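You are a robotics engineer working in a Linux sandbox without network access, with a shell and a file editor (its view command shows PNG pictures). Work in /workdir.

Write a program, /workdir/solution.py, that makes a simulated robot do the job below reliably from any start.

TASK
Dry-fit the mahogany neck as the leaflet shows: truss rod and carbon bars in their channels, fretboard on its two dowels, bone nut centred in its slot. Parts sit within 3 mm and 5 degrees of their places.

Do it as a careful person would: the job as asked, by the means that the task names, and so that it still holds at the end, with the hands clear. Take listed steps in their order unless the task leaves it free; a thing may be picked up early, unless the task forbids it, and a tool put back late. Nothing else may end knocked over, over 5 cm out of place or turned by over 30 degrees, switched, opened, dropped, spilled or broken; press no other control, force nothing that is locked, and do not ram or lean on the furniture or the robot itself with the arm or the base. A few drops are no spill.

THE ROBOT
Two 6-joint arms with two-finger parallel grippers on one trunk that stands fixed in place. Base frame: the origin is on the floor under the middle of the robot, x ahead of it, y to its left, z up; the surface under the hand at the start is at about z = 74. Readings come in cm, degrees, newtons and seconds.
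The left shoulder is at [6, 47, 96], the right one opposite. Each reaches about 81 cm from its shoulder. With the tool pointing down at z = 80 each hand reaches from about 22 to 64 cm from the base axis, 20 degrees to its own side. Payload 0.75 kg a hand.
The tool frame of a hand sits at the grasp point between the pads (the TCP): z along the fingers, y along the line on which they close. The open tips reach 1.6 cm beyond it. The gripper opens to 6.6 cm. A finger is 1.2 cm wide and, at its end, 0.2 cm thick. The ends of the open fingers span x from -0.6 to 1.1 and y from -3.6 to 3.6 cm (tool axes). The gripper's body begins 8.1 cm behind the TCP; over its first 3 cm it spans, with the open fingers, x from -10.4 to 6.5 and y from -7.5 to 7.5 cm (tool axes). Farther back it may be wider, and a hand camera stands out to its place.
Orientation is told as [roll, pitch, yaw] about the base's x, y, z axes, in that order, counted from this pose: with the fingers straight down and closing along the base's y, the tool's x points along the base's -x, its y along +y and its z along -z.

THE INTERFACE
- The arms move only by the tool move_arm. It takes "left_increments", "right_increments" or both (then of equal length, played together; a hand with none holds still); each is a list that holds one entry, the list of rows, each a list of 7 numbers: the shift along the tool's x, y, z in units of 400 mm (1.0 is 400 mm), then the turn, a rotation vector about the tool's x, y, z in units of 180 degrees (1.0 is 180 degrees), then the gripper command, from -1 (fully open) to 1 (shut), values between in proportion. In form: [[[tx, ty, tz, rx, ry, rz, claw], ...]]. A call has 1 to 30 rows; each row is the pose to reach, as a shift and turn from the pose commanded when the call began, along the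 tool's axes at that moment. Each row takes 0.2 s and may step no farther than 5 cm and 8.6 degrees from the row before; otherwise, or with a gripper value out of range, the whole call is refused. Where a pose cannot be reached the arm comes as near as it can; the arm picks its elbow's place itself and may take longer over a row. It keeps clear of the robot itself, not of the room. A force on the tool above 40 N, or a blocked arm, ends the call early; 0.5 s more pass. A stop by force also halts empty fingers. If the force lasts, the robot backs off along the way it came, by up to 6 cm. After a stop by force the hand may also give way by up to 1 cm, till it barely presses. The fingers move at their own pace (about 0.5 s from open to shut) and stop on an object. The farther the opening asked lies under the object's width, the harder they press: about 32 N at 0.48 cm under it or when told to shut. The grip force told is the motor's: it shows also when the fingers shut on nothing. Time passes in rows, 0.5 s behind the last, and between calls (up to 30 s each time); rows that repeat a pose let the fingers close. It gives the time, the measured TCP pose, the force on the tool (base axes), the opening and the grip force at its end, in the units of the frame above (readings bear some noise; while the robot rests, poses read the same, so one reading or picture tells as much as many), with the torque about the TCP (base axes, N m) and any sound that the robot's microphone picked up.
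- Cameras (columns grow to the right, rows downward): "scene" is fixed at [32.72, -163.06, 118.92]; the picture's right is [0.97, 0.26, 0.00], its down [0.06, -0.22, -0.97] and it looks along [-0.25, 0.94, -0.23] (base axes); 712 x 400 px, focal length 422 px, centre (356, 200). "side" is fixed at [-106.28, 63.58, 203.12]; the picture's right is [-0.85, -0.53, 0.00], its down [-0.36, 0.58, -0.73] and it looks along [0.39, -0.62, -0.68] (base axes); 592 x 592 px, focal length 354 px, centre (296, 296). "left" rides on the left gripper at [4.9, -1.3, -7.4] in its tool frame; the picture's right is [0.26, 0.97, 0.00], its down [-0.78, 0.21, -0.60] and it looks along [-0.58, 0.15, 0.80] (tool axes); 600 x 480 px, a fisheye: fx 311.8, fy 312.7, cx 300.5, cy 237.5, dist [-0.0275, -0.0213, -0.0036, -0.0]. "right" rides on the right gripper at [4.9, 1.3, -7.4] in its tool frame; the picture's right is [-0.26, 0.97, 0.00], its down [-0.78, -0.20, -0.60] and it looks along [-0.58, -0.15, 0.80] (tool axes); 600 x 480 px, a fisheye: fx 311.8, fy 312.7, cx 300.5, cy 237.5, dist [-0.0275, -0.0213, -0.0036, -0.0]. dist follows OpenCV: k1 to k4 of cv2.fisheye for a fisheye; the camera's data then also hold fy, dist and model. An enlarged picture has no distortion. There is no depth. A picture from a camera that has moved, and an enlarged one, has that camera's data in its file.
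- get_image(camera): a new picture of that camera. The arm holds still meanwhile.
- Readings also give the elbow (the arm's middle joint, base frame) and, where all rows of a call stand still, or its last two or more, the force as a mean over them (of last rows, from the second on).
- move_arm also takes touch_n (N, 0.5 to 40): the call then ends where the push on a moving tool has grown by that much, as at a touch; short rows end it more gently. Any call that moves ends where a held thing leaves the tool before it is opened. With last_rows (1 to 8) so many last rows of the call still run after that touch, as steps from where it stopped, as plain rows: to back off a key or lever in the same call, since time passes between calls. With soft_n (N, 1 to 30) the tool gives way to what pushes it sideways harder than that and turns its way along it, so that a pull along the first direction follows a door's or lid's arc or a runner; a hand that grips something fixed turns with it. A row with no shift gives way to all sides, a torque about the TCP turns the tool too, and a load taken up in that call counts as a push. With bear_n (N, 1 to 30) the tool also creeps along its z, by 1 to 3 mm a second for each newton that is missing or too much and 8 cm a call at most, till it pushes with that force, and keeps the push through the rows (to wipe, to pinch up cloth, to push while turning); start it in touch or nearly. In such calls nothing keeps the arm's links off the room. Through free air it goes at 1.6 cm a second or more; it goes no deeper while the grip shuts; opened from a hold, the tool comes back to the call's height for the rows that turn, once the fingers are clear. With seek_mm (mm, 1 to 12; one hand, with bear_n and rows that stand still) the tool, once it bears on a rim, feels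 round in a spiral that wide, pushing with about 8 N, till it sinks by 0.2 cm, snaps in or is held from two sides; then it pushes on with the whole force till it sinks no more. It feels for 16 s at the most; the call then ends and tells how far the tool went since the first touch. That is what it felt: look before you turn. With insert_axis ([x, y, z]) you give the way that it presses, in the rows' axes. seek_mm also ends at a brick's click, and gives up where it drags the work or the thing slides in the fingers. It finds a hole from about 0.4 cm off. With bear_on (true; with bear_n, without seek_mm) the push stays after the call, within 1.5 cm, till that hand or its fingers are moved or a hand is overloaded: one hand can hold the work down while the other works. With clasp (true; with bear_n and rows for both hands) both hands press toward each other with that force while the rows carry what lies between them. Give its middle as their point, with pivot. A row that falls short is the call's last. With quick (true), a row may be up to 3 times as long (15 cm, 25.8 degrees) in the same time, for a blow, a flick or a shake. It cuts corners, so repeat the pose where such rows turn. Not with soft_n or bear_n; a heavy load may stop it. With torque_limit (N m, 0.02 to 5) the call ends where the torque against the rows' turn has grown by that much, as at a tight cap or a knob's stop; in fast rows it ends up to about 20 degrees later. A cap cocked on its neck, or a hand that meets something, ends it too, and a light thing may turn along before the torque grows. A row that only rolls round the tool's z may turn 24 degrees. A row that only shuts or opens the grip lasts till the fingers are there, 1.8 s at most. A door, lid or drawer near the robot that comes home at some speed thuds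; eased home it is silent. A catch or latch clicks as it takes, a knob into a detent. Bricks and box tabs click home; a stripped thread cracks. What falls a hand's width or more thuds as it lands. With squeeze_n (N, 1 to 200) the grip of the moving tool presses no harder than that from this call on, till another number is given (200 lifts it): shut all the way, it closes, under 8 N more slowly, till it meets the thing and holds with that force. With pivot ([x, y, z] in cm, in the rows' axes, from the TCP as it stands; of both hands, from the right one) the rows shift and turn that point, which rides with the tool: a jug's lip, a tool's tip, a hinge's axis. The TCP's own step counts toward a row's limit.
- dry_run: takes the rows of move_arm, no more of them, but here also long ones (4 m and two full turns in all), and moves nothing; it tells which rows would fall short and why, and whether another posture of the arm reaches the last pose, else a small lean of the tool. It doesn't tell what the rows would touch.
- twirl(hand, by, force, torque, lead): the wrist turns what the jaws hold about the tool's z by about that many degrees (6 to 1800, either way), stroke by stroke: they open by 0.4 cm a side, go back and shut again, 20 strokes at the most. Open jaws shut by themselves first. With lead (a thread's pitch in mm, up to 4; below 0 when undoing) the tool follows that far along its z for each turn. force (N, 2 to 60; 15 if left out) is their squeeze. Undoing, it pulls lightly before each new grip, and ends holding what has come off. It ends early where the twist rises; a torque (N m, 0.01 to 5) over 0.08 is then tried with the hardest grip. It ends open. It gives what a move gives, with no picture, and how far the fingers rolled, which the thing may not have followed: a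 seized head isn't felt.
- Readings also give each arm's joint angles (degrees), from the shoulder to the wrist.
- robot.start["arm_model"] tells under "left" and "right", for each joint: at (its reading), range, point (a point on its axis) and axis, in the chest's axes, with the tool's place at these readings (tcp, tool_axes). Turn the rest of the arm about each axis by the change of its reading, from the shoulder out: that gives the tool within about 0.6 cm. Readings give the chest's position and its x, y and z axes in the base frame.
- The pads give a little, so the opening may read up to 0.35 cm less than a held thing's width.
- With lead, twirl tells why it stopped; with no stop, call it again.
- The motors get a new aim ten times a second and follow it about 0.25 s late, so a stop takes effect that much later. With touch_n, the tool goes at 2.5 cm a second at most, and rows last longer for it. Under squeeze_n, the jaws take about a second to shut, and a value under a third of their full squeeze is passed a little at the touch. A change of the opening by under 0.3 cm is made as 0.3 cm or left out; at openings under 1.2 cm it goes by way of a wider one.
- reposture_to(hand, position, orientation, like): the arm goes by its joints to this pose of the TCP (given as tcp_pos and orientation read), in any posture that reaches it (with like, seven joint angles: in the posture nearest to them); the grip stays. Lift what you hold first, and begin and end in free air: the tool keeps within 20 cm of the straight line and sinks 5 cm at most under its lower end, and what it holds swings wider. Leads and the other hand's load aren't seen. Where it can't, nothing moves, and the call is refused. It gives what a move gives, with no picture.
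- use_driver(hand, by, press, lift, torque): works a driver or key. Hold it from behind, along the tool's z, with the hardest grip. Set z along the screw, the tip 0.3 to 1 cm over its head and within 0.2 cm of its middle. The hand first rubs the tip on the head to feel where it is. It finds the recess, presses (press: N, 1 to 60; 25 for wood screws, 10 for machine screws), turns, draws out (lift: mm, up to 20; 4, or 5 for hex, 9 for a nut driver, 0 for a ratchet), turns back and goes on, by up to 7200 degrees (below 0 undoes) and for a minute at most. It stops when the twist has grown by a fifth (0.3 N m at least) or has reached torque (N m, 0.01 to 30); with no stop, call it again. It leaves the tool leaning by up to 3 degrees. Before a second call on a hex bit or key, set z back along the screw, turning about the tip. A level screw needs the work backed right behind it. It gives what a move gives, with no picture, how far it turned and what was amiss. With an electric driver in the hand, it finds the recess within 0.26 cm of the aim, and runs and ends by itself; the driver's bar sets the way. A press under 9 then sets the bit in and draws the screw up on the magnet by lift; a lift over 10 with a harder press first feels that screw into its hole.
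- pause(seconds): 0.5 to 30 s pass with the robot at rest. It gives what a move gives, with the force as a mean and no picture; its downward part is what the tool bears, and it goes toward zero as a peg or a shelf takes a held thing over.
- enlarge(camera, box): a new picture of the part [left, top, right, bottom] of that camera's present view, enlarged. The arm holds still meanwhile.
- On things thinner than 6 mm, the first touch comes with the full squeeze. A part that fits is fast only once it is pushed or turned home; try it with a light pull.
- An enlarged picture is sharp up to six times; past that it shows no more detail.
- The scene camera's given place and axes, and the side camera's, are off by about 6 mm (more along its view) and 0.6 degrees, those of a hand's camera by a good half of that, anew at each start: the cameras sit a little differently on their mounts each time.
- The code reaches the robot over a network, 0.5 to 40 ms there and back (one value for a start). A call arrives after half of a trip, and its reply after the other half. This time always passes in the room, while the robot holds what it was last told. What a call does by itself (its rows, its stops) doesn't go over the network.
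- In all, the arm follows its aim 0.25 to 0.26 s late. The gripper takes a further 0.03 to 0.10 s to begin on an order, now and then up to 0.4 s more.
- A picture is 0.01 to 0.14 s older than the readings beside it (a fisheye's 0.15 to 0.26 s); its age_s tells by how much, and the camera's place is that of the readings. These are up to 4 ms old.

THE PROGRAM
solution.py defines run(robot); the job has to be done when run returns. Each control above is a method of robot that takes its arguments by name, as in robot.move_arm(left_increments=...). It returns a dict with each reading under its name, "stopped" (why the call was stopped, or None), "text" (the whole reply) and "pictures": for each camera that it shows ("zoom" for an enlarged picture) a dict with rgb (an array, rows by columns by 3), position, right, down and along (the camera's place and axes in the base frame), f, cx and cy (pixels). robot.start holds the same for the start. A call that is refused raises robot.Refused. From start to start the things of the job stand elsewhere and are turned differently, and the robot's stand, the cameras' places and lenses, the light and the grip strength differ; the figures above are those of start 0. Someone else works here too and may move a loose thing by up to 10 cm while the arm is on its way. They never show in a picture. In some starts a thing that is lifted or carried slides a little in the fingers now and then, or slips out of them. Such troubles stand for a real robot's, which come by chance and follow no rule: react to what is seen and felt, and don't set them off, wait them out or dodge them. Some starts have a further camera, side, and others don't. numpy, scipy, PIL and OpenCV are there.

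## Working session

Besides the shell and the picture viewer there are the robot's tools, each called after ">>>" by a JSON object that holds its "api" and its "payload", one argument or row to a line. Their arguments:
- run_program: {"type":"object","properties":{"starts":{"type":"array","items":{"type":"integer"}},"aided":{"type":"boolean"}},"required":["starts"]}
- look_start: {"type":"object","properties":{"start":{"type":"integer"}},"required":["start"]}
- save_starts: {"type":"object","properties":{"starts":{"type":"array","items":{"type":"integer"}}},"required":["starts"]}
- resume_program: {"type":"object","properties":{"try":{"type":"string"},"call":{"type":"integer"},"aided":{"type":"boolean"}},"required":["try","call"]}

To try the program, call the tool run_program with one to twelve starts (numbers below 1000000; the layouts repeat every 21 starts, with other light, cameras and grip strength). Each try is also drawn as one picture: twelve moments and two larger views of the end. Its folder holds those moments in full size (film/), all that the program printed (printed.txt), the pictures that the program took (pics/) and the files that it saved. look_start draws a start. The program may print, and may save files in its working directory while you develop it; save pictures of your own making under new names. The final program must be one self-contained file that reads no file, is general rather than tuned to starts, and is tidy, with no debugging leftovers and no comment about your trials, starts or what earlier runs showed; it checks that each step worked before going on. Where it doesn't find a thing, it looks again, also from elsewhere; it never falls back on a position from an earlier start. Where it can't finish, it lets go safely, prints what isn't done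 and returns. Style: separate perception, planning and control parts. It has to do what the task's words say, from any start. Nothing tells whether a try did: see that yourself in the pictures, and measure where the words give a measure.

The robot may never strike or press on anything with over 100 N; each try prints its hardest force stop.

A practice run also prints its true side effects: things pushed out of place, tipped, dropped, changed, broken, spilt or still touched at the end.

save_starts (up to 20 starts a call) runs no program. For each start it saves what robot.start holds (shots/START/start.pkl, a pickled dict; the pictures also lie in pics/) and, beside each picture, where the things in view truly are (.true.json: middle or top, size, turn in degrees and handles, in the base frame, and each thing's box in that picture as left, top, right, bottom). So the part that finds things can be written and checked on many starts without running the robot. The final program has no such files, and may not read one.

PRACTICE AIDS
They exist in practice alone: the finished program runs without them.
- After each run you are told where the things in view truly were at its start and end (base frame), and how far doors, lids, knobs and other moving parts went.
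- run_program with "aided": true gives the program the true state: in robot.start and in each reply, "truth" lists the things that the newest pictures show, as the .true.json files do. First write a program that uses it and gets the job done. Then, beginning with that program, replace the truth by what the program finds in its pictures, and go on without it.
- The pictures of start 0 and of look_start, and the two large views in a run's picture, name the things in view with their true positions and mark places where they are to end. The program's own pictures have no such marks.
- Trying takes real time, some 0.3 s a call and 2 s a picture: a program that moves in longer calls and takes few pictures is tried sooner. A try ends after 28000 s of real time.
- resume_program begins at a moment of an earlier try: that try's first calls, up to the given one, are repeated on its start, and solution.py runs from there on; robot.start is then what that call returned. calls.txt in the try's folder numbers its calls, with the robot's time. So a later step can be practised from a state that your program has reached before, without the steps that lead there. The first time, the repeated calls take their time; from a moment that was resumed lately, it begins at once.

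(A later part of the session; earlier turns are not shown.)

```bash
cd /workdir; cat src/30_perception.py
```

```text
# ======================================================================================================
# Perception: fits the models' edges to pictures, and searches pictures for the neck and the parts
# ======================================================================================================
class View:
    """One picture, with its lens, its camera's place and the bodies that hide something in it.

    Its doubt is the covariance of that place, for twists about the frame's origin. The fingers are in the camera's frame.
    """

    def __init__(self, picture):
        self.picture = picture
        self.height, self.width = picture["rgb"].shape[:2]
        self.focal = picture["f"]
        self.reported = frame(picture["position"], picture["right"], picture["down"], picture["along"])
        self.place = self.reported
        self.doubt = np.zeros((6, 6))
        self.q = None
        self.fingers = []
        self.screens = []

    @property
    def eye(self):
        return origin(self.place)

    def pixels(self, points):
        local = (points - self.eye) @ self.place[:3, :3]
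        lens = self.picture
        if lens.get("model") == "fisheye":
            radius = np.maximum(norm(local[..., :2]), 1e-9)
            angle = np.arctan2(radius, local[..., 2])
            bent = angle * np.polyval([*lens["dist"][::-1], 1], np.minimum(angle, 1.2) ** 2)
            flat = local[..., :2] * (bent / radius)[..., None] * (lens["f"], lens["fy"])
        else:
            flat = local[..., :2] / np.maximum(local[..., 2:], 1e-3) * lens["f"]
        return flat + (lens["cx"] - 0.5, lens["cy"] - 0.5)

    def shows(self, points, margin=4, beyond=0.0):
        """Tells which points lie in the picture and behind no body, with no finger up to so far beyond them."""
        pixels, sight = self.pixels(points), unit(points - self.eye)
        seen = np.all((pixels > margin) & (pixels < (self.width - margin, self.height - margin)), axis=-1)
        seen &= sight @ self.place[:3, 2] > 0.55
        for finger in self.fingers:
            seen[seen] = ~finger.at(self.place).hides(self.eye, (points + beyond * sight)[seen], 0.04)
        for solid in self.screens:
            seen[seen] = ~solid.hides(self.eye, points[seen], -0.05)
        return seen

    def colours(self, pixels, blur=0.6):
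        image = cv2.GaussianBlur(self.picture["rgb"].astype(np.float32), (0, 0), blur)
        grid = pixels.reshape(len(pixels), -1, 2).astype(np.float32)
        colours = cv2.remap(image, grid, None, cv2.INTER_LINEAR, borderMode=cv2.BORDER_REPLICATE)
        return colours.reshape(*pixels.shape[:-1], 3)


def log_colour(colours):
    return np.log(colours + 15)


def placed(edges, place):
    moved = edges.copy()
    moved["point"] = carry(place, edges["point"])
    for name in ("tangent", "inward", "faces"):
        moved[name] = edges[name] @ place[:3, :3].T
    return moved


def visible_edges(view, shape, place):
    """The samples of a shape that a view should show."""
    eye = point(inverse(place), view.eye)
    edges = shape.edges[shape.edges["spacing"] * view.focal >= shape.gap * norm(shape.edges["point"] - eye)]
    sight = unit(edges["point"] - eye)
    facing = dot(edges["faces"], sight[:, None]) < 0
    edges = edges[(facing[:, 0] != facing[:, 1]) & (abs(dot(sight, edges["tangent"])) < 0.97)]
    edges = edges[view.shows(carry(place, edges["point"]), beyond=4)]
    for solid in shape.solids:
        edges = edges[~solid.hides(eye, edges["point"], -0.04)]
    return edges


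@dataclass
class Matches:
    """Model points, each with the plane through the camera and the picture edge found for it."""
    points: np.ndarray
    eyes: np.ndarray
    normals: np.ndarray
    pixel: np.ndarray
    found: np.ndarray
    crosswise: np.ndarray

    def misses(self, place):
        return dot(carry(place, self.points) - self.eyes, self.normals)

    def slopes(self, place, pivot):
        return np.hstack([self.normals, np.cross(carry(place, self.points) - pivot, self.normals)])


def match_edges(view, shape, place, reach):
    """Looks for the picture's edge within reach (cm) to either side of each visible sample."""
    local = visible_edges(view, shape, place)
    if len(local) == 0:
        return Matches(*np.zeros((3, 0, 3)), np.zeros(0), *np.zeros((2, 0), bool))
    edges = placed(local, place)
    points, sight = edges["point"], edges["point"] - view.eye
    across = unit(np.cross(sight, edges["tangent"]))
    across *= np.where(dot(across, edges["inward"]) < 0, -1, 1)[:, None]
    pixels = view.pixels(points)
    pixel = norm(sight) / view.focal
    slope = (view.pixels(points + pixel[:, None] * across) - pixels)
    span = np.clip(reach / pixel, 2.5, 60)
    step = max(0.6, span.max() / 30)
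    offsets = step * np.arange(-int(span.max() / step) - 5, int(span.max() / step) + 6)
    profile = view.colours(pixels[:, None] + offsets[:, None] * slope[:, None], max(0.6, step))
    change = gaussian_filter1d(log_colour(profile), 1.7, axis=1, order=1) * 5
    strength = np.where(edges["contrast"].any(axis=1)[:, None], dot(change, edges["contrast"][:, None]),
                        0.6 * norm(change))
    peaks = (strength >= np.roll(strength, 1, 1)) & (strength > np.roll(strength, -1, 1)) & (strength > 0.07)
    peaks &= abs(offsets) <= span[:, None]
    merit = peaks * np.sqrt(abs(strength)) * np.exp(-(offsets / span[:, None]) ** 2)
    rows, best = np.arange(len(points))[:, None], merit.argmax(axis=1).clip(5, len(offsets) - 6)[:, None]
    window = best + np.arange(-4, 5)
    rise = gaussian_filter1d(profile, 1.0, axis=1, order=1)
    weight = np.maximum(dot(rise[rows, window], rise[rows, best]), 0) ** 2 + 1e-9
    offset = dot(weight, offsets[window]) / weight.sum(axis=1)
    normals = unit(np.cross(sight + (offset * pixel)[:, None] * across, edges["tangent"]))
    normals *= np.sign(dot(normals, across))[:, None]
    return Matches(local["point"], np.tile(view.eye, (len(points), 1)), normals, pixel, peaks.any(axis=1),
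                   abs(local["tangent"] @ shape.axis) < 0.7)


@dataclass
class Fit:
    """A pose, what the pictures tell about it (for twists about the pivot), and how well they bear it out."""
    place: np.ndarray
    information: np.ndarray
    support: float = 0.0
    count: int = 0
    cross_support: float = 0.0
    cross_count: int = 0

    @property
    def quality(self):
        """The share of edges that fit, lowered where the few edges across the shape's length do not."""
        return min(self.support, (self.cross_support * self.cross_count + 4) / (self.cross_count + 4) + 0.25)

    @property
    def merit(self):
        """Ranks fits to the same pictures: edges that fit count for it, the others against it."""
        return (self.support - 0.3) * self.count + 4 * (self.cross_support - 0.15) * self.cross_count


def fit_shape(views, shape, guess, doubt, reaches, pivot=None):
    """Moves a shape from its guessed pose onto the pictures' edges, searching ever nearer.

    The doubt is the guess's six standard deviations or its covariance. Each view may have its own small
    errors: a twist, and an outline too wide or too narrow.
    """
    pivot = origin(guess) if pivot is None else pivot
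    least = np.diag(spread(shape.fuzz * (0.3 + abs(guess[0, 3]) / 10), 0.001) ** 2)
    prior = block_diag(np.diag(doubt ** -2.0) if doubt.ndim == 1 else np.linalg.inv(doubt),
                       *(block_diag(np.linalg.inv(repivoted(view.doubt, pivot) + least), shape.fuzz ** -2) for view in views))
    place, errors = guess, np.zeros((len(views), 7))
    for reach in reaches:
        groups = [match_edges(view, shape, twisted(place, error[:6], pivot), reach) for view, error in zip(views, errors)]
        matches = Matches(*(np.concatenate(column) for column in zip(*(vars(group).values() for group in groups))))
        if len(matches.points) == 0:
            return Fit(guess, np.zeros((6, 6)))
        by_error = block_diag(*(np.column_stack([group.slopes(place, pivot), -np.ones(len(group.points))]) for group in groups))
        noise, cross = np.hypot(0.4 * matches.pixel, 0.012), matches.crosswise
        share = np.minimum(0.5, 40 / np.where(cross, cross.sum(), (~cross).sum()))
        for shrink in (0.6, 0.4, 0.25, 0.2):
            misses = matches.misses(place) + by_error @ errors.ravel()
            weights = matches.found * share / (np.maximum(noise, reach * shrink) ** 2 + misses ** 2)
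            slopes = np.hstack([matches.slopes(place, pivot), by_error])
            information = slopes.T @ (weights[:, None] * slopes) + prior
            pull = slopes.T @ (weights * misses) + prior @ np.r_[twist_between(guess, place, pivot), errors.ravel()]
            step = -np.linalg.solve(information, pull)
            place, errors = twisted(place, step[:6], pivot), errors + step[6:].reshape(-1, 7)
    close = matches.found & (abs(matches.misses(place) + by_error @ errors.ravel()) < 3 * noise)
    return Fit(place, np.linalg.inv(np.linalg.inv(information)[:6, :6]) - prior[:6, :6], close.mean(), len(close),
               close[cross].sum() / max(cross.sum(), 1), cross.sum())


def narrowing(reach):
    """Search widths that shrink from the given one."""
    return [*np.geomspace(reach, 0.06, int(np.log(reach / 0.06) / 0.5) + 2), 0.06]


def plane_grid(xs, ys, z, cell):
    x, y = np.meshgrid(np.arange(*xs, cell), np.arange(*ys, cell), indexing="ij")
    return np.stack([x, y, np.full_like(x, z)], axis=-1)


def search_neck(view, guess, shift, yaws, pitches, cell):
    """Correlates the neck's edges with a picture laid flat; returns the neck's pose as that view has it."""
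    eye, camera = point(inverse(guess), view.eye), view.place
    view.place = inverse(guess) @ camera
    edges = NECK.edges[NECK.edges["spacing"] >= cell]
    facing = dot(edges["faces"], (edges["point"] - eye)[:, None]) < 0
    edges = edges[(facing[:, 0] != facing[:, 1]) & ~NECK.solids[1].hides(eye, edges["point"], -0.04)]
    flat = eye + (edges["point"] - eye) * ((NECK_TOP - eye[2]) / (edges["point"][:, 2:] - eye[2]))
    low, high = flat.min(axis=0)[:2] - cell, flat.max(axis=0)[:2] + cell
    template = np.zeros((*np.ceil((high - low) / cell).astype(int), 2), np.float32)
    np.add.at(template, tuple(np.round((flat[:, :2] - low) / cell).astype(int).T),
              unit(edges["inward"][:, :2]) * (1, 3) * np.sign(edges["contrast"][:, :1]))
    grid = plane_grid((low[0] - shift, high[0] + shift), (low[1] - shift, high[1] + shift), NECK_TOP, cell)
    clear = finger_free(view).astype(np.float32)
    start, best = view.place, (-np.inf, None)
    for yaw, pitch in itertools.product(yaws, pitches):
        view.place = twisted(start, (0, 0, 0, pitch * DEG, 0, yaw * DEG), eye)
        pixels = view.pixels(grid).astype(np.float32)
        light = cv2.GaussianBlur(log_colour(view.colours(pixels)) @ np.float32(LIGHT), (0, 0), 1.2)
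        slope = np.stack(np.gradient(light), axis=-1)
        slope *= (cv2.remap(clear, pixels, None, cv2.INTER_NEAREST) / (norm(slope) + 0.03))[..., None]
        _, score, _, corner = cv2.minMaxLoc(cv2.matchTemplate(slope, template, cv2.TM_CCORR))
        if score > best[0]:
            best = score, shifted(view.place, (shift - corner[1] * cell, shift - corner[0] * cell, 0))
    view.place = camera
    return camera @ inverse(best[1])


def finger_free(view):
    """A mask of the picture that is 0 on the hand's own fingers and at the dark rim of the lens."""
    dark = (cv2.GaussianBlur(view.picture["rgb"], (0, 0), 1.5).max(axis=2) < 80).astype(np.uint8)
    disc = cv2.getStructuringElement(cv2.MORPH_ELLIPSE, (19, 19))
    large = cv2.dilate(cv2.morphologyEx(dark, cv2.MORPH_OPEN, disc), disc) & dark
    return 1 - cv2.dilate(large, np.ones((9, 9), np.uint8))


def ramp(values, low, high):
    return np.clip((values - low) / (high - low), 0, 1)


def on_bench(points, margin):
    return (points[..., 0] > BENCH_X[0] + margin) & (points[..., 1] < BENCH_Y[1] - margin)


def colour_classes(view):
    """How black, azure, white and brown each pixel is, judged against the bench's wood; None if that is not seen."""
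    bench = plane_grid((BENCH_X[0] + 1, 16), (BENCH_Y[0] + 1, BENCH_Y[1] - 1), 0, 0.7).reshape(-1, 3)
    bench = bench[view.shows(bench)]
    if len(bench) < 60:
        return None
    wood = np.median(log_colour(view.colours(view.pixels(bench)[None]))[0], axis=0)
    colour = log_colour(cv2.GaussianBlur(view.picture["rgb"].astype(np.float32), (0, 0), 0.7)) - wood
    light, cool = colour[..., 0], colour[..., 2] - colour[..., 0]
    neutral = ramp(cool, 0.95, 0.75)
    return np.stack([ramp(light, -0.45, -0.8) * ramp(cool, -0.05, 0.15) * neutral, ramp(cool, 0.7, 1.0),
                     ramp(cool, 0.1, 0.24) * ramp(light, -0.6, -0.4) * neutral, ramp(cool, -0.06, -0.18)], axis=-1)


class Chart:
    """The space just above the bench in cells, each with the share of views that see a colour there."""
    CELL, LEVEL = 0.2, 0.4
    LOW, HIGH = np.array([-25, -40, 0.2]), np.array([27, 38, 5.1])

    def __init__(self, views, sticks=()):
        """The sticks, given by their two ends, are left out of every picture."""
        coarse = plane_grid(*np.transpose([self.LOW[:2] + 0.5, self.HIGH[:2]]), 0, 1.0)
        self.levels = np.arange(self.LOW[2], self.HIGH[2], self.LEVEL)
        size = (5 * coarse.shape[1], 5 * coarse.shape[0])
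        sums = np.zeros((len(self.levels), *size[::-1], 4), np.float32)
        self.cover = np.zeros(sums.shape[:-1], np.float32)
        for view in views:
            classes, clear = colour_classes(view), finger_free(view).astype(np.float32)
            for spot in (spot for ends in sticks for spot in np.linspace(*ends, 90)):
                if unit(spot - view.eye) @ view.place[:3, 2] > 0.5:
                    radius = 0.62 * view.focal / ((spot - view.eye) @ view.place[:3, 2]) + 1.5
                    cv2.circle(clear, view.pixels(spot).round().astype(int).tolist(), int(radius), 0, -1)
            for level, z in enumerate(self.levels if classes is not None else ()):
                points = coarse + z * Z
                weight = ramp(norm(points - view.eye) ** 2 / view.focal / (view.eye[2] - z), 0.26, 0.12)
                weight *= on_bench(view.eye + (points - view.eye) * view.eye[2] / (view.eye[2] - z), 0.4)
                weight[weight > 0] *= view.shows(points[weight > 0])
                pixels = cv2.resize(view.pixels(points).astype(np.float32), size)
                weight = cv2.resize(weight.astype(np.float32), size) * cv2.remap(clear, pixels, None, cv2.INTER_NEAREST)
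                sums[level] += cv2.remap(classes.astype(np.float32), pixels, None, cv2.INTER_LINEAR) * weight[..., None]
                self.cover[level] += weight
        self.shares = sums / (self.cover[..., None] + 0.6)

    def scores(self, marks, places):
        """How well the colours bear out a shape at each of many poses."""
        cells = (carry(places, marks[:, :3]) - self.LOW) / (self.CELL, self.CELL, self.LEVEL) - (0.5, 0.5, 0)
        index = [cells[..., 2].clip(0), cells[..., 0], cells[..., 1], np.broadcast_to(marks[:, 3], cells.shape[:-1])]
        return map_coordinates(self.shares, index, order=1) @ marks[:, 4]

    def peaks(self, marks, yaws, count):
        """The best (x, y, yaw) for probes, on the chart as seen from above."""
        flat = self.shares.max(axis=0)
        best, best_yaw = np.full(flat.shape[:2], -1.0), np.zeros(flat.shape[:2])
        for yaw in yaws:
            cells = np.round((marks[:, :3] @ turn(yaw, Z).T)[:, :2] / self.CELL).astype(int)
            half, score = abs(cells).max(axis=0), 0
            for colour in np.unique(marks[:, 3]):
                kernel, chosen = np.zeros(2 * half + 1, np.float32), marks[:, 3] == colour
                np.add.at(kernel, tuple((cells[chosen] + half).T), marks[chosen, 4])
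                score = score + cv2.filter2D(flat[..., int(colour)], -1, kernel, borderType=cv2.BORDER_CONSTANT)
            best_yaw[score > best] = yaw
            best = np.maximum(best, score)
        cells = np.argwhere(best == maximum_filter(best, 7))
        cells = cells[np.argsort(-best[tuple(cells.T)])[:count]]
        return [(*(self.LOW[:2] + (cell + 0.5) * self.CELL), best_yaw[tuple(cell)]) for cell in cells]

    def search(self, shape, attitudes, yaws, tilts, count, solids):
        """Likely poses of a shape that rests on the bench or on one of the solids, as (score, pose), the best first."""
        found = []
        for attitude in attitudes:
            marks = shape.probes.copy()
            marks[:, :3] = marks[:, :3] @ attitude.T
            for x, y, yaw in self.peaks(marks, yaws * DEG, count):
                turned = turn(yaw, Z) @ turn(np.array(tilts) * DEG, X) @ attitude
                lowest = carry(pose(rotation=turned), shape.corners)[..., 2].min(axis=-1)
                lifts = np.arange(0, NECK_TOP + 0.7, 0.1)[:, None] - lowest
                places = pose((x, y, 0) + lifts[..., None] * Z, turned).reshape(-1, 4, 4)
                scores = self.scores(shape.probes, places)
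                resting = (i for i in np.argsort(-scores)[:30] if rests_on(shape, places[i], solids))
                found += [(scores[i], places[i]) for i in itertools.islice(resting, 1)]
        return sorted(found, key=lambda entry: -entry[0])

    def erase(self, solid):
        """Forgets the colours under and around a solid."""
        cells = plane_grid(*np.transpose([self.LOW[:2] + self.CELL / 2, self.HIGH[:2]]), self.LOW[2], self.CELL)
        self.shares[:, solid.distance(cells) < 1] = 0

    def leaflet(self):
        """The leaflet as an obstacle, from the large white patch behind the neck; None if there is none."""
        white = (self.shares[0, ..., WHITE] > 0.45).astype(np.uint8)
        white[:int((8 - self.LOW[0]) / self.CELL)] = 0
        count, labels, boxes, _ = cv2.connectedComponentsWithStats(cv2.morphologyEx(white, cv2.MORPH_OPEN, np.ones((7, 7))))
        if count < 2 or boxes[1:, cv2.CC_STAT_WIDTH].max() * self.CELL < 15:
            return None
        patch = labels == 1 + boxes[1:, cv2.CC_STAT_WIDTH].argmax()
        columns = np.flatnonzero(patch.any(axis=0))
        xs, ys = (self.LOW[:2] + np.column_stack([patch.argmax(axis=0)[columns], columns]) * self.CELL).T
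        slope, offset = siegelslopes(xs, ys)
        return leaflet_solid(np.array([(offset + slope * y, y, 0) for y in ys[[0, -1]]]))


def rests_on(shape, place, solids):
    """Tells whether a shape touches the bench or a solid and sticks in none."""
    return -0.35 < clearance(carry(place, shape.wires), [BENCH, *solids]) < 0.3


def near_views(views, shape, place, count=12):
    """The views that show a shape most sharply."""
    points = carry(place, shape.wires[::max(1, len(shape.wires) // 40)])
    worth = [view.shows(points).mean() * view.focal / norm(view.eye - origin(place)) for view in views]
    return [views[i] for i in np.argsort(worth)[::-1][:count] if worth[i] > 0]
```

```bash
cd /workdir; cat src/40_calibration.py src/50_planning.py
```

```text
# ======================================================================================================
# Calibration: the arms' kinematics, and how the true pose of a hand follows from its readings
# ======================================================================================================
JOINTS = [0, 1, 3, 4, 5, 6]


class Linkage:
    """The ideal kinematics of an arm with a spherical wrist, in the base frame."""

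    def __init__(self, model, chest):
        points, axes = np.array(model["point"])[JOINTS] + chest, np.array(model["axis"])[JOINTS]
        tool = frame(np.array(model["tcp"]) + chest, *model["tool_axes"])
        self.shoulder, self.crank = points[1], 0.0
        self.upper, self.fore, self.hand = norm(np.diff([*points[[1, 2, 4]], origin(tool)], axis=0))
        q = self.inverse(tool)
        self.signs = np.sign(dot(self.chain(q)[2], axes))
        self.crank = q[1] - self.signs[1] * model["at"][1] * DEG

    def chain(self, q):
        """The tool's pose, and a point on and the direction of each joint's axis."""
        swing = turn(q[..., 0], Z)
        forearm = swing @ turn(q[..., 1] + q[..., 2], Y)
        rolled = forearm @ turn(q[..., 3], Z)
        tool = rolled @ turn(q[..., 4], Y) @ turn(q[..., 5], Z)
        elbow = self.shoulder + self.upper * (swing @ turn(q[..., 1] + self.crank, Y))[..., 2]
        wrist = elbow + self.fore * forearm[..., 2]
        points = np.broadcast_arrays(self.shoulder, self.shoulder, elbow, wrist, wrist, wrist)
        axes = swing[..., 2], swing[..., 1], swing[..., 1], forearm[..., 2], rolled[..., 1], tool[..., 2]
        return pose(wrist + self.hand * tool[..., 2], tool), np.stack(points, axis=-2), np.stack(axes, axis=-2)

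    def forward(self, q):
        return self.chain(q)[0]

    def jacobian(self, q):
        tool, points, axes = self.chain(q)
        return np.hstack([np.cross(axes, origin(tool) - points), axes]).T

    def inverse(self, tool):
        """Joint angles with the elbow up and the wrist bent down; a pose too far away gets a straight elbow."""
        way = origin(tool) - self.hand * tool[..., :3, 2] - self.shoulder
        swing = np.arctan2(way[..., 1], way[..., 0])
        cosine = (dot(way, way) - self.upper ** 2 - self.fore ** 2) / (2 * self.upper * self.fore)
        bend = np.arccos(np.clip(cosine, -1, 1))
        lean = np.arctan2(norm(way[..., :2]), way[..., 2])
        lean = lean - np.arctan2(self.fore * np.sin(bend), self.upper + self.fore * cosine.clip(-1, 1))
        rest = turn(-lean - bend, Y) @ turn(-swing, Z) @ tool[..., :3, :3]
        wrist = (np.arctan2(rest[..., 1, 2], rest[..., 0, 2]), np.arccos(rest[..., 2, 2].clip(-1, 1)),
                 np.arctan2(rest[..., 2, 1], -rest[..., 2, 0]))
        return np.stack([swing, lean - self.crank, bend + self.crank, *wrist], axis=-1)


class Calibration:
    """Maps joint readings to the true tool pose in the neck frame, and learns from every look at the neck.

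    The model has a base pose, joint offsets, sag under gravity and a tool offset. What it leaves over is
    interpolated between looks from similar postures. Old looks count less, since the neck may get nudged.
    """
    PRIOR = np.r_[spread((8, 8, 0.7), (0.4, 0.4, 8)), spread(2.5 * DEG, 2.5), np.array([0.4, 0.4, 2, 2]) * DEG / 40,
                  spread(0.08, 0.15)]
    LOCAL = np.diag(spread(0.05, 0.1) ** 2)
    NOISE = np.diag(spread(0.012, 0.03) ** 2)
    AGEING = np.diag(spread(0.012, 0.02) ** 2)

    def __init__(self, linkage, base):
        self.linkage, self.base = linkage, base
        self.values, self.covariance = np.zeros(len(self.PRIOR)), np.diag(self.PRIOR ** 2)
        self.postures, self.tools, self.errors, self.weights = np.zeros((0, 6)), [], [], np.zeros((0, 6))

    def mounting(self, values=None):
        values = self.values if values is None else values
        return twisted(self.base, values[:6], point(self.base, self.linkage.shoulder))

    def slack(self, q, values):
        tool, points, axes = self.linkage.chain(q)
        arms = np.cross(axes, point(tool, (0, 0, -10))[..., None, :] - points)[..., 2]
        return values[6:12] - arms * np.r_[0, values[12:16], 0]

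    def modelled(self, q, values):
        tool = self.linkage.forward(q + self.slack(q, values))
        return self.mounting(values) @ tool @ twisted(np.eye(4), values[16:], np.zeros(3))

    def kinship(self, q):
        apart = (q[..., None, :] - self.postures) / (np.array([20, 20, 25, 35, 35, 60]) * DEG)
        return np.exp(-0.5 * dot(apart, apart))

    def tool(self, q):
        tool = self.modelled(q, self.values)
        return twisted(tool, self.kinship(q) @ self.weights @ self.LOCAL, origin(tool))

    def joints(self, tool, rounds=4):
        """The readings at which the tool truly has these poses."""
        back = inverse(self.mounting())
        wanted = self.linkage.inverse(back @ tool)
        q = wanted - self.values[6:12]
        for _ in range(rounds):
            q = q + (wanted - self.linkage.inverse(back @ self.tool(q)) + np.pi) % (2 * np.pi) - np.pi
        return q

    def slopes(self, q):
        tool = self.modelled(q, self.values)
        return np.stack([twist_between(tool, self.modelled(q, self.values + step), origin(tool)) / step.sum()
                         for step in np.diag(self.PRIOR * 1e-3)], axis=-1)

    def doubt(self, q):
        """The covariance of the tool's pose, for twists about the TCP."""
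        slopes = self.slopes(q)
        return slopes @ self.covariance @ slopes.T + 2 * self.LOCAL

    def learn(self, q, tool, covariance):
        self.postures = np.vstack([self.postures, q])
        self.tools.append(tool)
        self.errors = [error + self.AGEING for error in self.errors] + [covariance + self.NOISE]
        if len(self.tools) > 50:
            spare = np.triu(self.kinship(self.postures), 1).sum(axis=1).argmax()
            self.postures = np.delete(self.postures, spare, axis=0)
            del self.tools[spare], self.errors[spare]
        trust = np.linalg.inv(np.kron(self.kinship(self.postures), self.LOCAL) + block_diag(*self.errors))
        for last in (False, False, False, True):
            modelled = self.modelled(self.postures, self.values)
            misses = twist_between(modelled, np.array(self.tools), origin(modelled)).ravel()
            if last:
                self.weights = (trust @ misses).reshape(-1, 6)
                return
            slopes = self.slopes(self.postures).reshape(len(misses), -1)
            self.covariance = np.linalg.inv(slopes.T @ trust @ slopes + np.diag(self.PRIOR ** -2))
            self.values = self.values + self.covariance @ (slopes.T @ trust @ misses - self.values / self.PRIOR ** 2)
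# ======================================================================================================
# Planning: postures, clearances, routes, viewpoints and grasps
# ======================================================================================================
FINGER_POINTS = np.vstack([FINGER[0].wires(0.3), FINGER[1].wires(1.2)])
PALM_POINTS = np.vstack([solid.wires(2.0) for solid in (*PALM, LENS_HOUSING)])


def strain(q):
    """How awkward postures are: about 0 if easy, infinite if out of range or near a singularity."""
    q = q / DEG
    margins = np.stack([100 - abs(q[..., 0]), 68.2 - q[..., 1], q[..., 1] + 40, q[..., 2] - 24, 155 - q[..., 2],
                        120 - abs(q[..., 3]), q[..., 4] - 16, 118 - q[..., 4], 165 - abs(q[..., 5])], axis=-1)
    return np.where(margins.min(axis=-1) > 0, np.exp(-np.maximum(margins, 0) / 6).sum(axis=-1), np.inf)


def gripper_solids(tool, opening):
    return [solid.at(tool) for solid in (*finger_solids(opening), *PALM, LENS_HOUSING)]


def finger_points(opening):
    return np.vstack([carry(place, FINGER_POINTS) for place in finger_places(opening)])


def arm_balls(linkage, q):
    """Balls that enclose an arm: centres in the base frame, and radii."""
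    tool, joints, _ = linkage.chain(q)
    links = [joints[..., a, :] * (1 - t) + joints[..., a + 1, :] * t for a in (1, 2) for t in (0.25, 0.5, 0.75, 1)]
    hand = carry(tool, [(0, 0, -15), (0, 4.5, -9.5), (0, -4.5, -9.5), (-7.5, 0, -12), (4, 0, -9), (0, 0, -3)])
    return np.concatenate([np.stack(links, axis=-2), hand], axis=-2), np.r_[[4.5] * 8, 5, 4.5, 4.5, 4, 3.5, 5.5]


def arm_gap(hand, q, other, other_q):
    (mine, radii), (theirs, _) = arm_balls(hand.linkage, q), arm_balls(other.linkage, other_q)
    return (norm(mine[..., None, :] - theirs) - radii[:, None] - radii).min(axis=(-1, -2))


def home_posture(hand):
    return hand.linkage.inverse(pose((26, 0.85 * hand.linkage.shoulder[1], 100), turn(np.pi, Y)))


def joint_steps(start, end):
    count = int(np.ceil(np.max(abs(end - start) / (np.array([3, 3, 4, 6, 6, 7]) * DEG)))) + 1
    return np.linspace(start, end, count + 1)[1:]


def plan_route(hand, goal, solids, other):
    """Joint readings that lead up, across and down to a tool pose, as low as is safe; None if there are none."""
    start, joints = hand.tool, hand.calibration.joints
    body = np.vstack([finger_points(hand.opening)[::3], PALM_POINTS])
    if hand.held:
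        body = np.vstack([body, carry(hand.held.hold, hand.held.shape.wires[::3])])
    slight = norm(twist_between(start, goal, origin(start))[3:]) < 50 * DEG
    for height in (0, 5.5, 7, 9, 12, 16):
        top, over = (shifted(end, Z * max(0, height - carry(end, body)[:, 2].min())) for end in (start, goal))
        if slight:
            across = joints(between(top, over, 3, 6 * DEG))
        else:
            across = joint_steps(joints(top), joints(over))
        if not np.isfinite(strain(across)).all():
            across = joint_steps(joints(top), joints(over))
        if clearance(carry(hand.calibration.tool(across), body), [BENCH, *solids]) < 1.8:
            continue
        path = np.vstack([joints(between(start, top, 1.2, DEG)), across, joints(between(over, goal, 1.2, DEG))])
        gaps = arm_gap(hand, path, other, other.q)
        if np.isfinite(strain(path[len(path) // 2:])).all() and gaps.min() > min(3.0, gaps[0] - 0.5):
            return path
    return None


def sight_information(camera, shape, place, screens):
    """What a sharp picture of this camera would tell about a shape's pose, leaving aside its apparent size."""
    eye, edges = origin(camera), placed(shape.edges[shape.edges["spacing"] > 0.03 * min(shape.size.max(), 20)], place)
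    facing = dot(edges["faces"], (edges["point"] - eye)[:, None]) < 0
    edges = edges[(facing[:, 0] != facing[:, 1]) & (unit(edges["point"] - eye) @ camera[:3, 2] > 0.75)]
    for solid in screens:
        edges = edges[~solid.hides(eye, edges["point"], -0.05)]
    sight = edges["point"] - eye
    across = np.cross(unit(sight), edges["tangent"])
    slopes = np.column_stack([across, np.cross(edges["point"] - origin(place), across), np.sign(dot(across, edges["inward"]))])
    slopes /= np.hypot(0.08, 0.004 * norm(sight))[:, None]
    full = slopes.T @ slopes
    return full[:6, :6] - np.outer(full[6, :6], full[6, :6]) / (full[6, 6] + shape.fuzz ** -2)


def viewpoints(hand, spot, solids, other, other_postures):
    """Safe tool poses that show a spot clear of the fingers: (eye, tool pose, effort) for each eye."""
    sights = np.array([turn(around * DEG, Z) @ turn(-up * DEG, Y) @ X
                       for up in (28, 40, 54, 70, 84) for around in range(0, 360, 24 if up < 60 else 60)])
    eyes = np.vstack([spot + distance * sights for distance in (20, 27, 36, 47)])
    ahead = unit(spot - eyes)
    level = unit(np.cross(ahead, Z))
    upright = np.stack([np.cross(level, ahead), level, ahead], axis=-1)
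    rotations = upright[:, None] @ turn(np.arange(8) * np.pi / 4, Z) @ turn(14 * DEG, Y)
    tools = pose(eyes[:, None] - rotations @ origin(hand.mount), rotations)
    q = hand.calibration.joints(tools, rounds=0)
    effort = 2 * strain(q) + 0.15 * norm(q - hand.q) + 0.3 * abs(q[..., 3])
    landmarks = carry(inverse(tools), [(0, y, NECK_TOP) for y in (-31, -26, -18, -8, 2, 10, 15, 22, 29)])
    shown = unit(landmarks - origin(hand.mount)) @ hand.mount[:3, 2] > 0.72
    for finger in finger_solids(FULL_OPENING):
        shown &= ~finger.hides(origin(hand.mount), landmarks, 0.2)
    effort += 0.25 * (~shown).sum(axis=-1)
    for other_q in other_postures:
        effort[arm_gap(hand, q, other, other_q) < 6] = np.inf
    body, found = np.vstack([finger_points(FULL_OPENING)[::12], PALM_POINTS[::3]]), []
    for eye, choices, efforts in zip(eyes, tools, effort):
        tool = choices[efforts.argmin()]
        points = carry(tool, body)
        if efforts.min() < 5 and points[:, 2].min() > 9 and clearance(points, solids) > 2.9:
            found.append((eye, tool, efforts.min()))
    return found


def best_viewpoints(observer, worker, shape, place, marks, slack, solids):
    """Two rankings of tool poses, whose best together best make up for what the worker's camera cannot tell.

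    The observer turns to the first of the marks, and all of them are to be found within their slack.
    """
    marks = carry(place, marks)
    screens = [solid for solid in solids if solid.distance(marks).min() < 10] + gripper_solids(worker.tool, worker.opening)
    known = 0.5 * sight_information(worker.tool @ worker.mount, shape, place, screens) + np.diag(spread(0.3, 4) ** -2)
    options = viewpoints(observer, marks[0], solids, worker, [worker.q])
    if not options:
        return []
    eyes, tools, efforts = map(np.array, zip(*options))
    gains = np.array([sight_information(tool @ observer.mount, shape, place, screens) for tool in tools])
    slopes = point_slopes(marks - origin(place)) / np.ravel(slack)[:, None]
    errors = np.einsum("ij,abji->ab", slopes.T @ slopes, np.linalg.inv(known + gains + gains[:, None]))
    efforts += norm(eyes - marks[0]) / 15
    costs = 4 * np.log(errors) + efforts + efforts[:, None] + 1.5 * dot(*np.broadcast_arrays(
        unit(eyes - marks[0]), unit(eyes - marks[0])[:, None])) ** 2
    pair = sorted(np.unravel_index(costs.argmin(), costs.shape), key=lambda i: -norm(origin(tools[i] - observer.tool)))
    return [tools[np.argsort(costs[partner])[:5]] for partner in pair]


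def open_width(width):
    return min(FULL_OPENING, width + 1.0)


def roomy_width(tool, width, solids):
    """An opening that keeps the fingers as far from a part as from what is around it."""
    wider = (min(FULL_OPENING, width + 2 * gap) for gap in (1.4, 1.1, 0.8))
    return next((opening for opening in wider if clearance(carry(tool, finger_points(opening)), solids) > (opening - width) / 3),
                open_width(width))


def way_out(tool):
    """The steepest way up along which the pads keep their distance from what lies between them."""
    return unit(Z - tool[2, 1] * tool[:3, 1])


def finger_room(tool, width, solids):
    """The fingers' least distance from the solids between gripping and letting go."""
    return clearance(carry(tool, np.vstack([finger_points(width), finger_points(open_width(width))])), [BENCH, *solids])


def crowding(tool, width, solids, least):
    """A cost for gripping or letting go at a pose; infinite if the hand has no room there."""
    room, above = finger_room(tool, width, solids), shifted(tool, 2.4 * way_out(tool))
    if room < least or finger_room(above, width, solids) < 0.7 or clearance(carry(tool, PALM_POINTS), [BENCH, *solids]) < 1:
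        return np.inf
    return 0.1 / (room + 0.1)


@dataclass
class Transfer:
    """A way to bring a part elsewhere: the hand, the grasp, and the part's equivalent poses that go with it."""
    cost: float = np.inf
    hand: object = None
    grasp: np.ndarray = None
    start: np.ndarray = None
    goal: np.ndarray = None


def plan_transfer(hands, kind, start, goal, solids, seat, limit=25.0):
    """The cheapest grasp that both takes a part from its start and sinks it far enough into its goal."""
    best, raised = Transfer(limit), max(seat - 0.1, 0.05) * Z
    for hand in hands:
        ends = []
        for place, lift in ((start, 0 * Z), (goal, raised)):
            places = place @ kind.symmetries
            tools = shifted(places @ kind.grasps["tool"][:, None], lift)
            costs = np.full(tools.shape[:2], np.inf)
            steep = tools[..., 2, 2] < -0.52
            costs[steep] = strain(hand.calibration.joints(tools[steep], rounds=1)) + (1 + tools[steep][:, 2, 2])
            ends.append((places, tools, costs))
        bounds = kind.grasps["cost"] + ends[0][2].min(axis=1) + ends[1][2].min(axis=1)
        for index in np.argsort(bounds)[:250]:
            if bounds[index] >= best.cost:
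                break
            grasp, chosen = kind.grasps[index], []
            total = grasp["cost"]
            for (places, tools, costs), least in zip(ends, (0.06, 0.02)):
                cheapest = np.inf, None
                for variant in np.argsort(costs[index]):
                    if total + costs[index, variant] < best.cost and costs[index, variant] < cheapest[0]:
                        cost = costs[index, variant] + crowding(tools[index, variant], grasp["width"], solids, least)
                        cheapest = min(cheapest, (cost, places[variant]), key=lambda entry: entry[0])
                total += cheapest[0]
                chosen.append(cheapest[1])
            if total < best.cost:
                best = Transfer(total, hand, grasp, *chosen)
    return best if best.hand else Transfer()


def release_height(tool, width, solids, most):
    """How far above its pose at the goal the tool has to stop, so that the fingers touch nothing."""
    heights = np.arange(0, most + 0.3, 0.03)
    return next((height for height in heights if finger_room(shifted(tool, height * Z), width, solids) > 0.03), np.inf)


def plan_press(hands, spot, solids):
    """The hand and tool pose that best put the shut fingertips on a spot."""
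    leans = [turn(heading * DEG, Z) @ POINTING_DOWN @ turn(pitch * DEG, Y)
             for heading in range(0, 360, 30) for pitch in signed(15, 30, 45)]
    corners = TIP - np.outer(np.sign(np.round(np.array(leans)[:, 2, 0], 3)), X) * np.ptp(TIP_X) / 2
    tools = pose(spot - dot(np.array(leans), corners[:, None]), np.array(leans))
    costs = np.array([strain(hand.calibration.joints(tools, rounds=1)) for hand in hands]) + 8 * (1 + tools[:, 2, 2])
    costs[:, [clearance(carry(tool, PALM_POINTS), solids) < 1 for tool in tools]] = np.inf
    if costs.min() == np.inf:
        raise Trouble("no hand can press there")
    hand, tool = np.unravel_index(costs.argmin(), costs.shape)
    return hands[hand], tools[tool]


def resting_places(part, rod_rest, solids):
    """Free places near the robot where a part can be put down, the likeliest first."""
    shape = part.shape
    if part.kind.long:
        heading = np.sign(rod_rest[1, 1])
        rotation = turn((1 - heading) * np.pi / 2, Z)
        height = ROD_REST.size[2] + shape.size[2] / 2
        places = [rod_rest @ pose((x, y, height), rotation) for y in signed(4) for x in signed(2.5)]
    else:
        spots = sorted(itertools.product(range(-20, -7, 3), range(-28, 29, 4)), key=lambda spot: abs(spot[1] - 12))
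        places = [pose((*spot, shape.size[2] / 2), turn(yaw * DEG, Z)) for spot in spots for yaw in (90, 45, 135)]
    least = 0.1 if part.kind.long else 2.5
    return (place for place in places if clearance(carry(shifted(place, 0.15 * Z), shape.wires), solids) > least)


def feeling(across, attempt):
    """Where to offer a part beside its seat, and the shifts that then take it in: straight down, or with a rub."""
    if attempt % 3 == 0:
        return 0 * Z, np.outer(np.arange(1, 8) * 0.1, -Z)
    across, shares = np.array(across, float), np.arange(1, 13) / 12
    down = np.outer(np.arange(1, 5) * 0.1, -Z)
    over = down[-1] + np.outer(shares, 0.8 * across - 0.3 * Z)
    return -0.15 * across, np.vstack([down, over, over[-1] - np.outer(shares[2::3], 0.55 * across + 0.1 * Z)])


def zigzag(across, slide, depth):
    """Shifts that slide a part along and then rock it down."""
    shares = np.arange(1, 17) / 16
    rocking = np.outer(0.3 * np.sin(4 * np.pi * shares), across) - np.outer(shares, depth * Z)
    return np.vstack([np.outer(shares[3::4], slide), slide + rocking])
```

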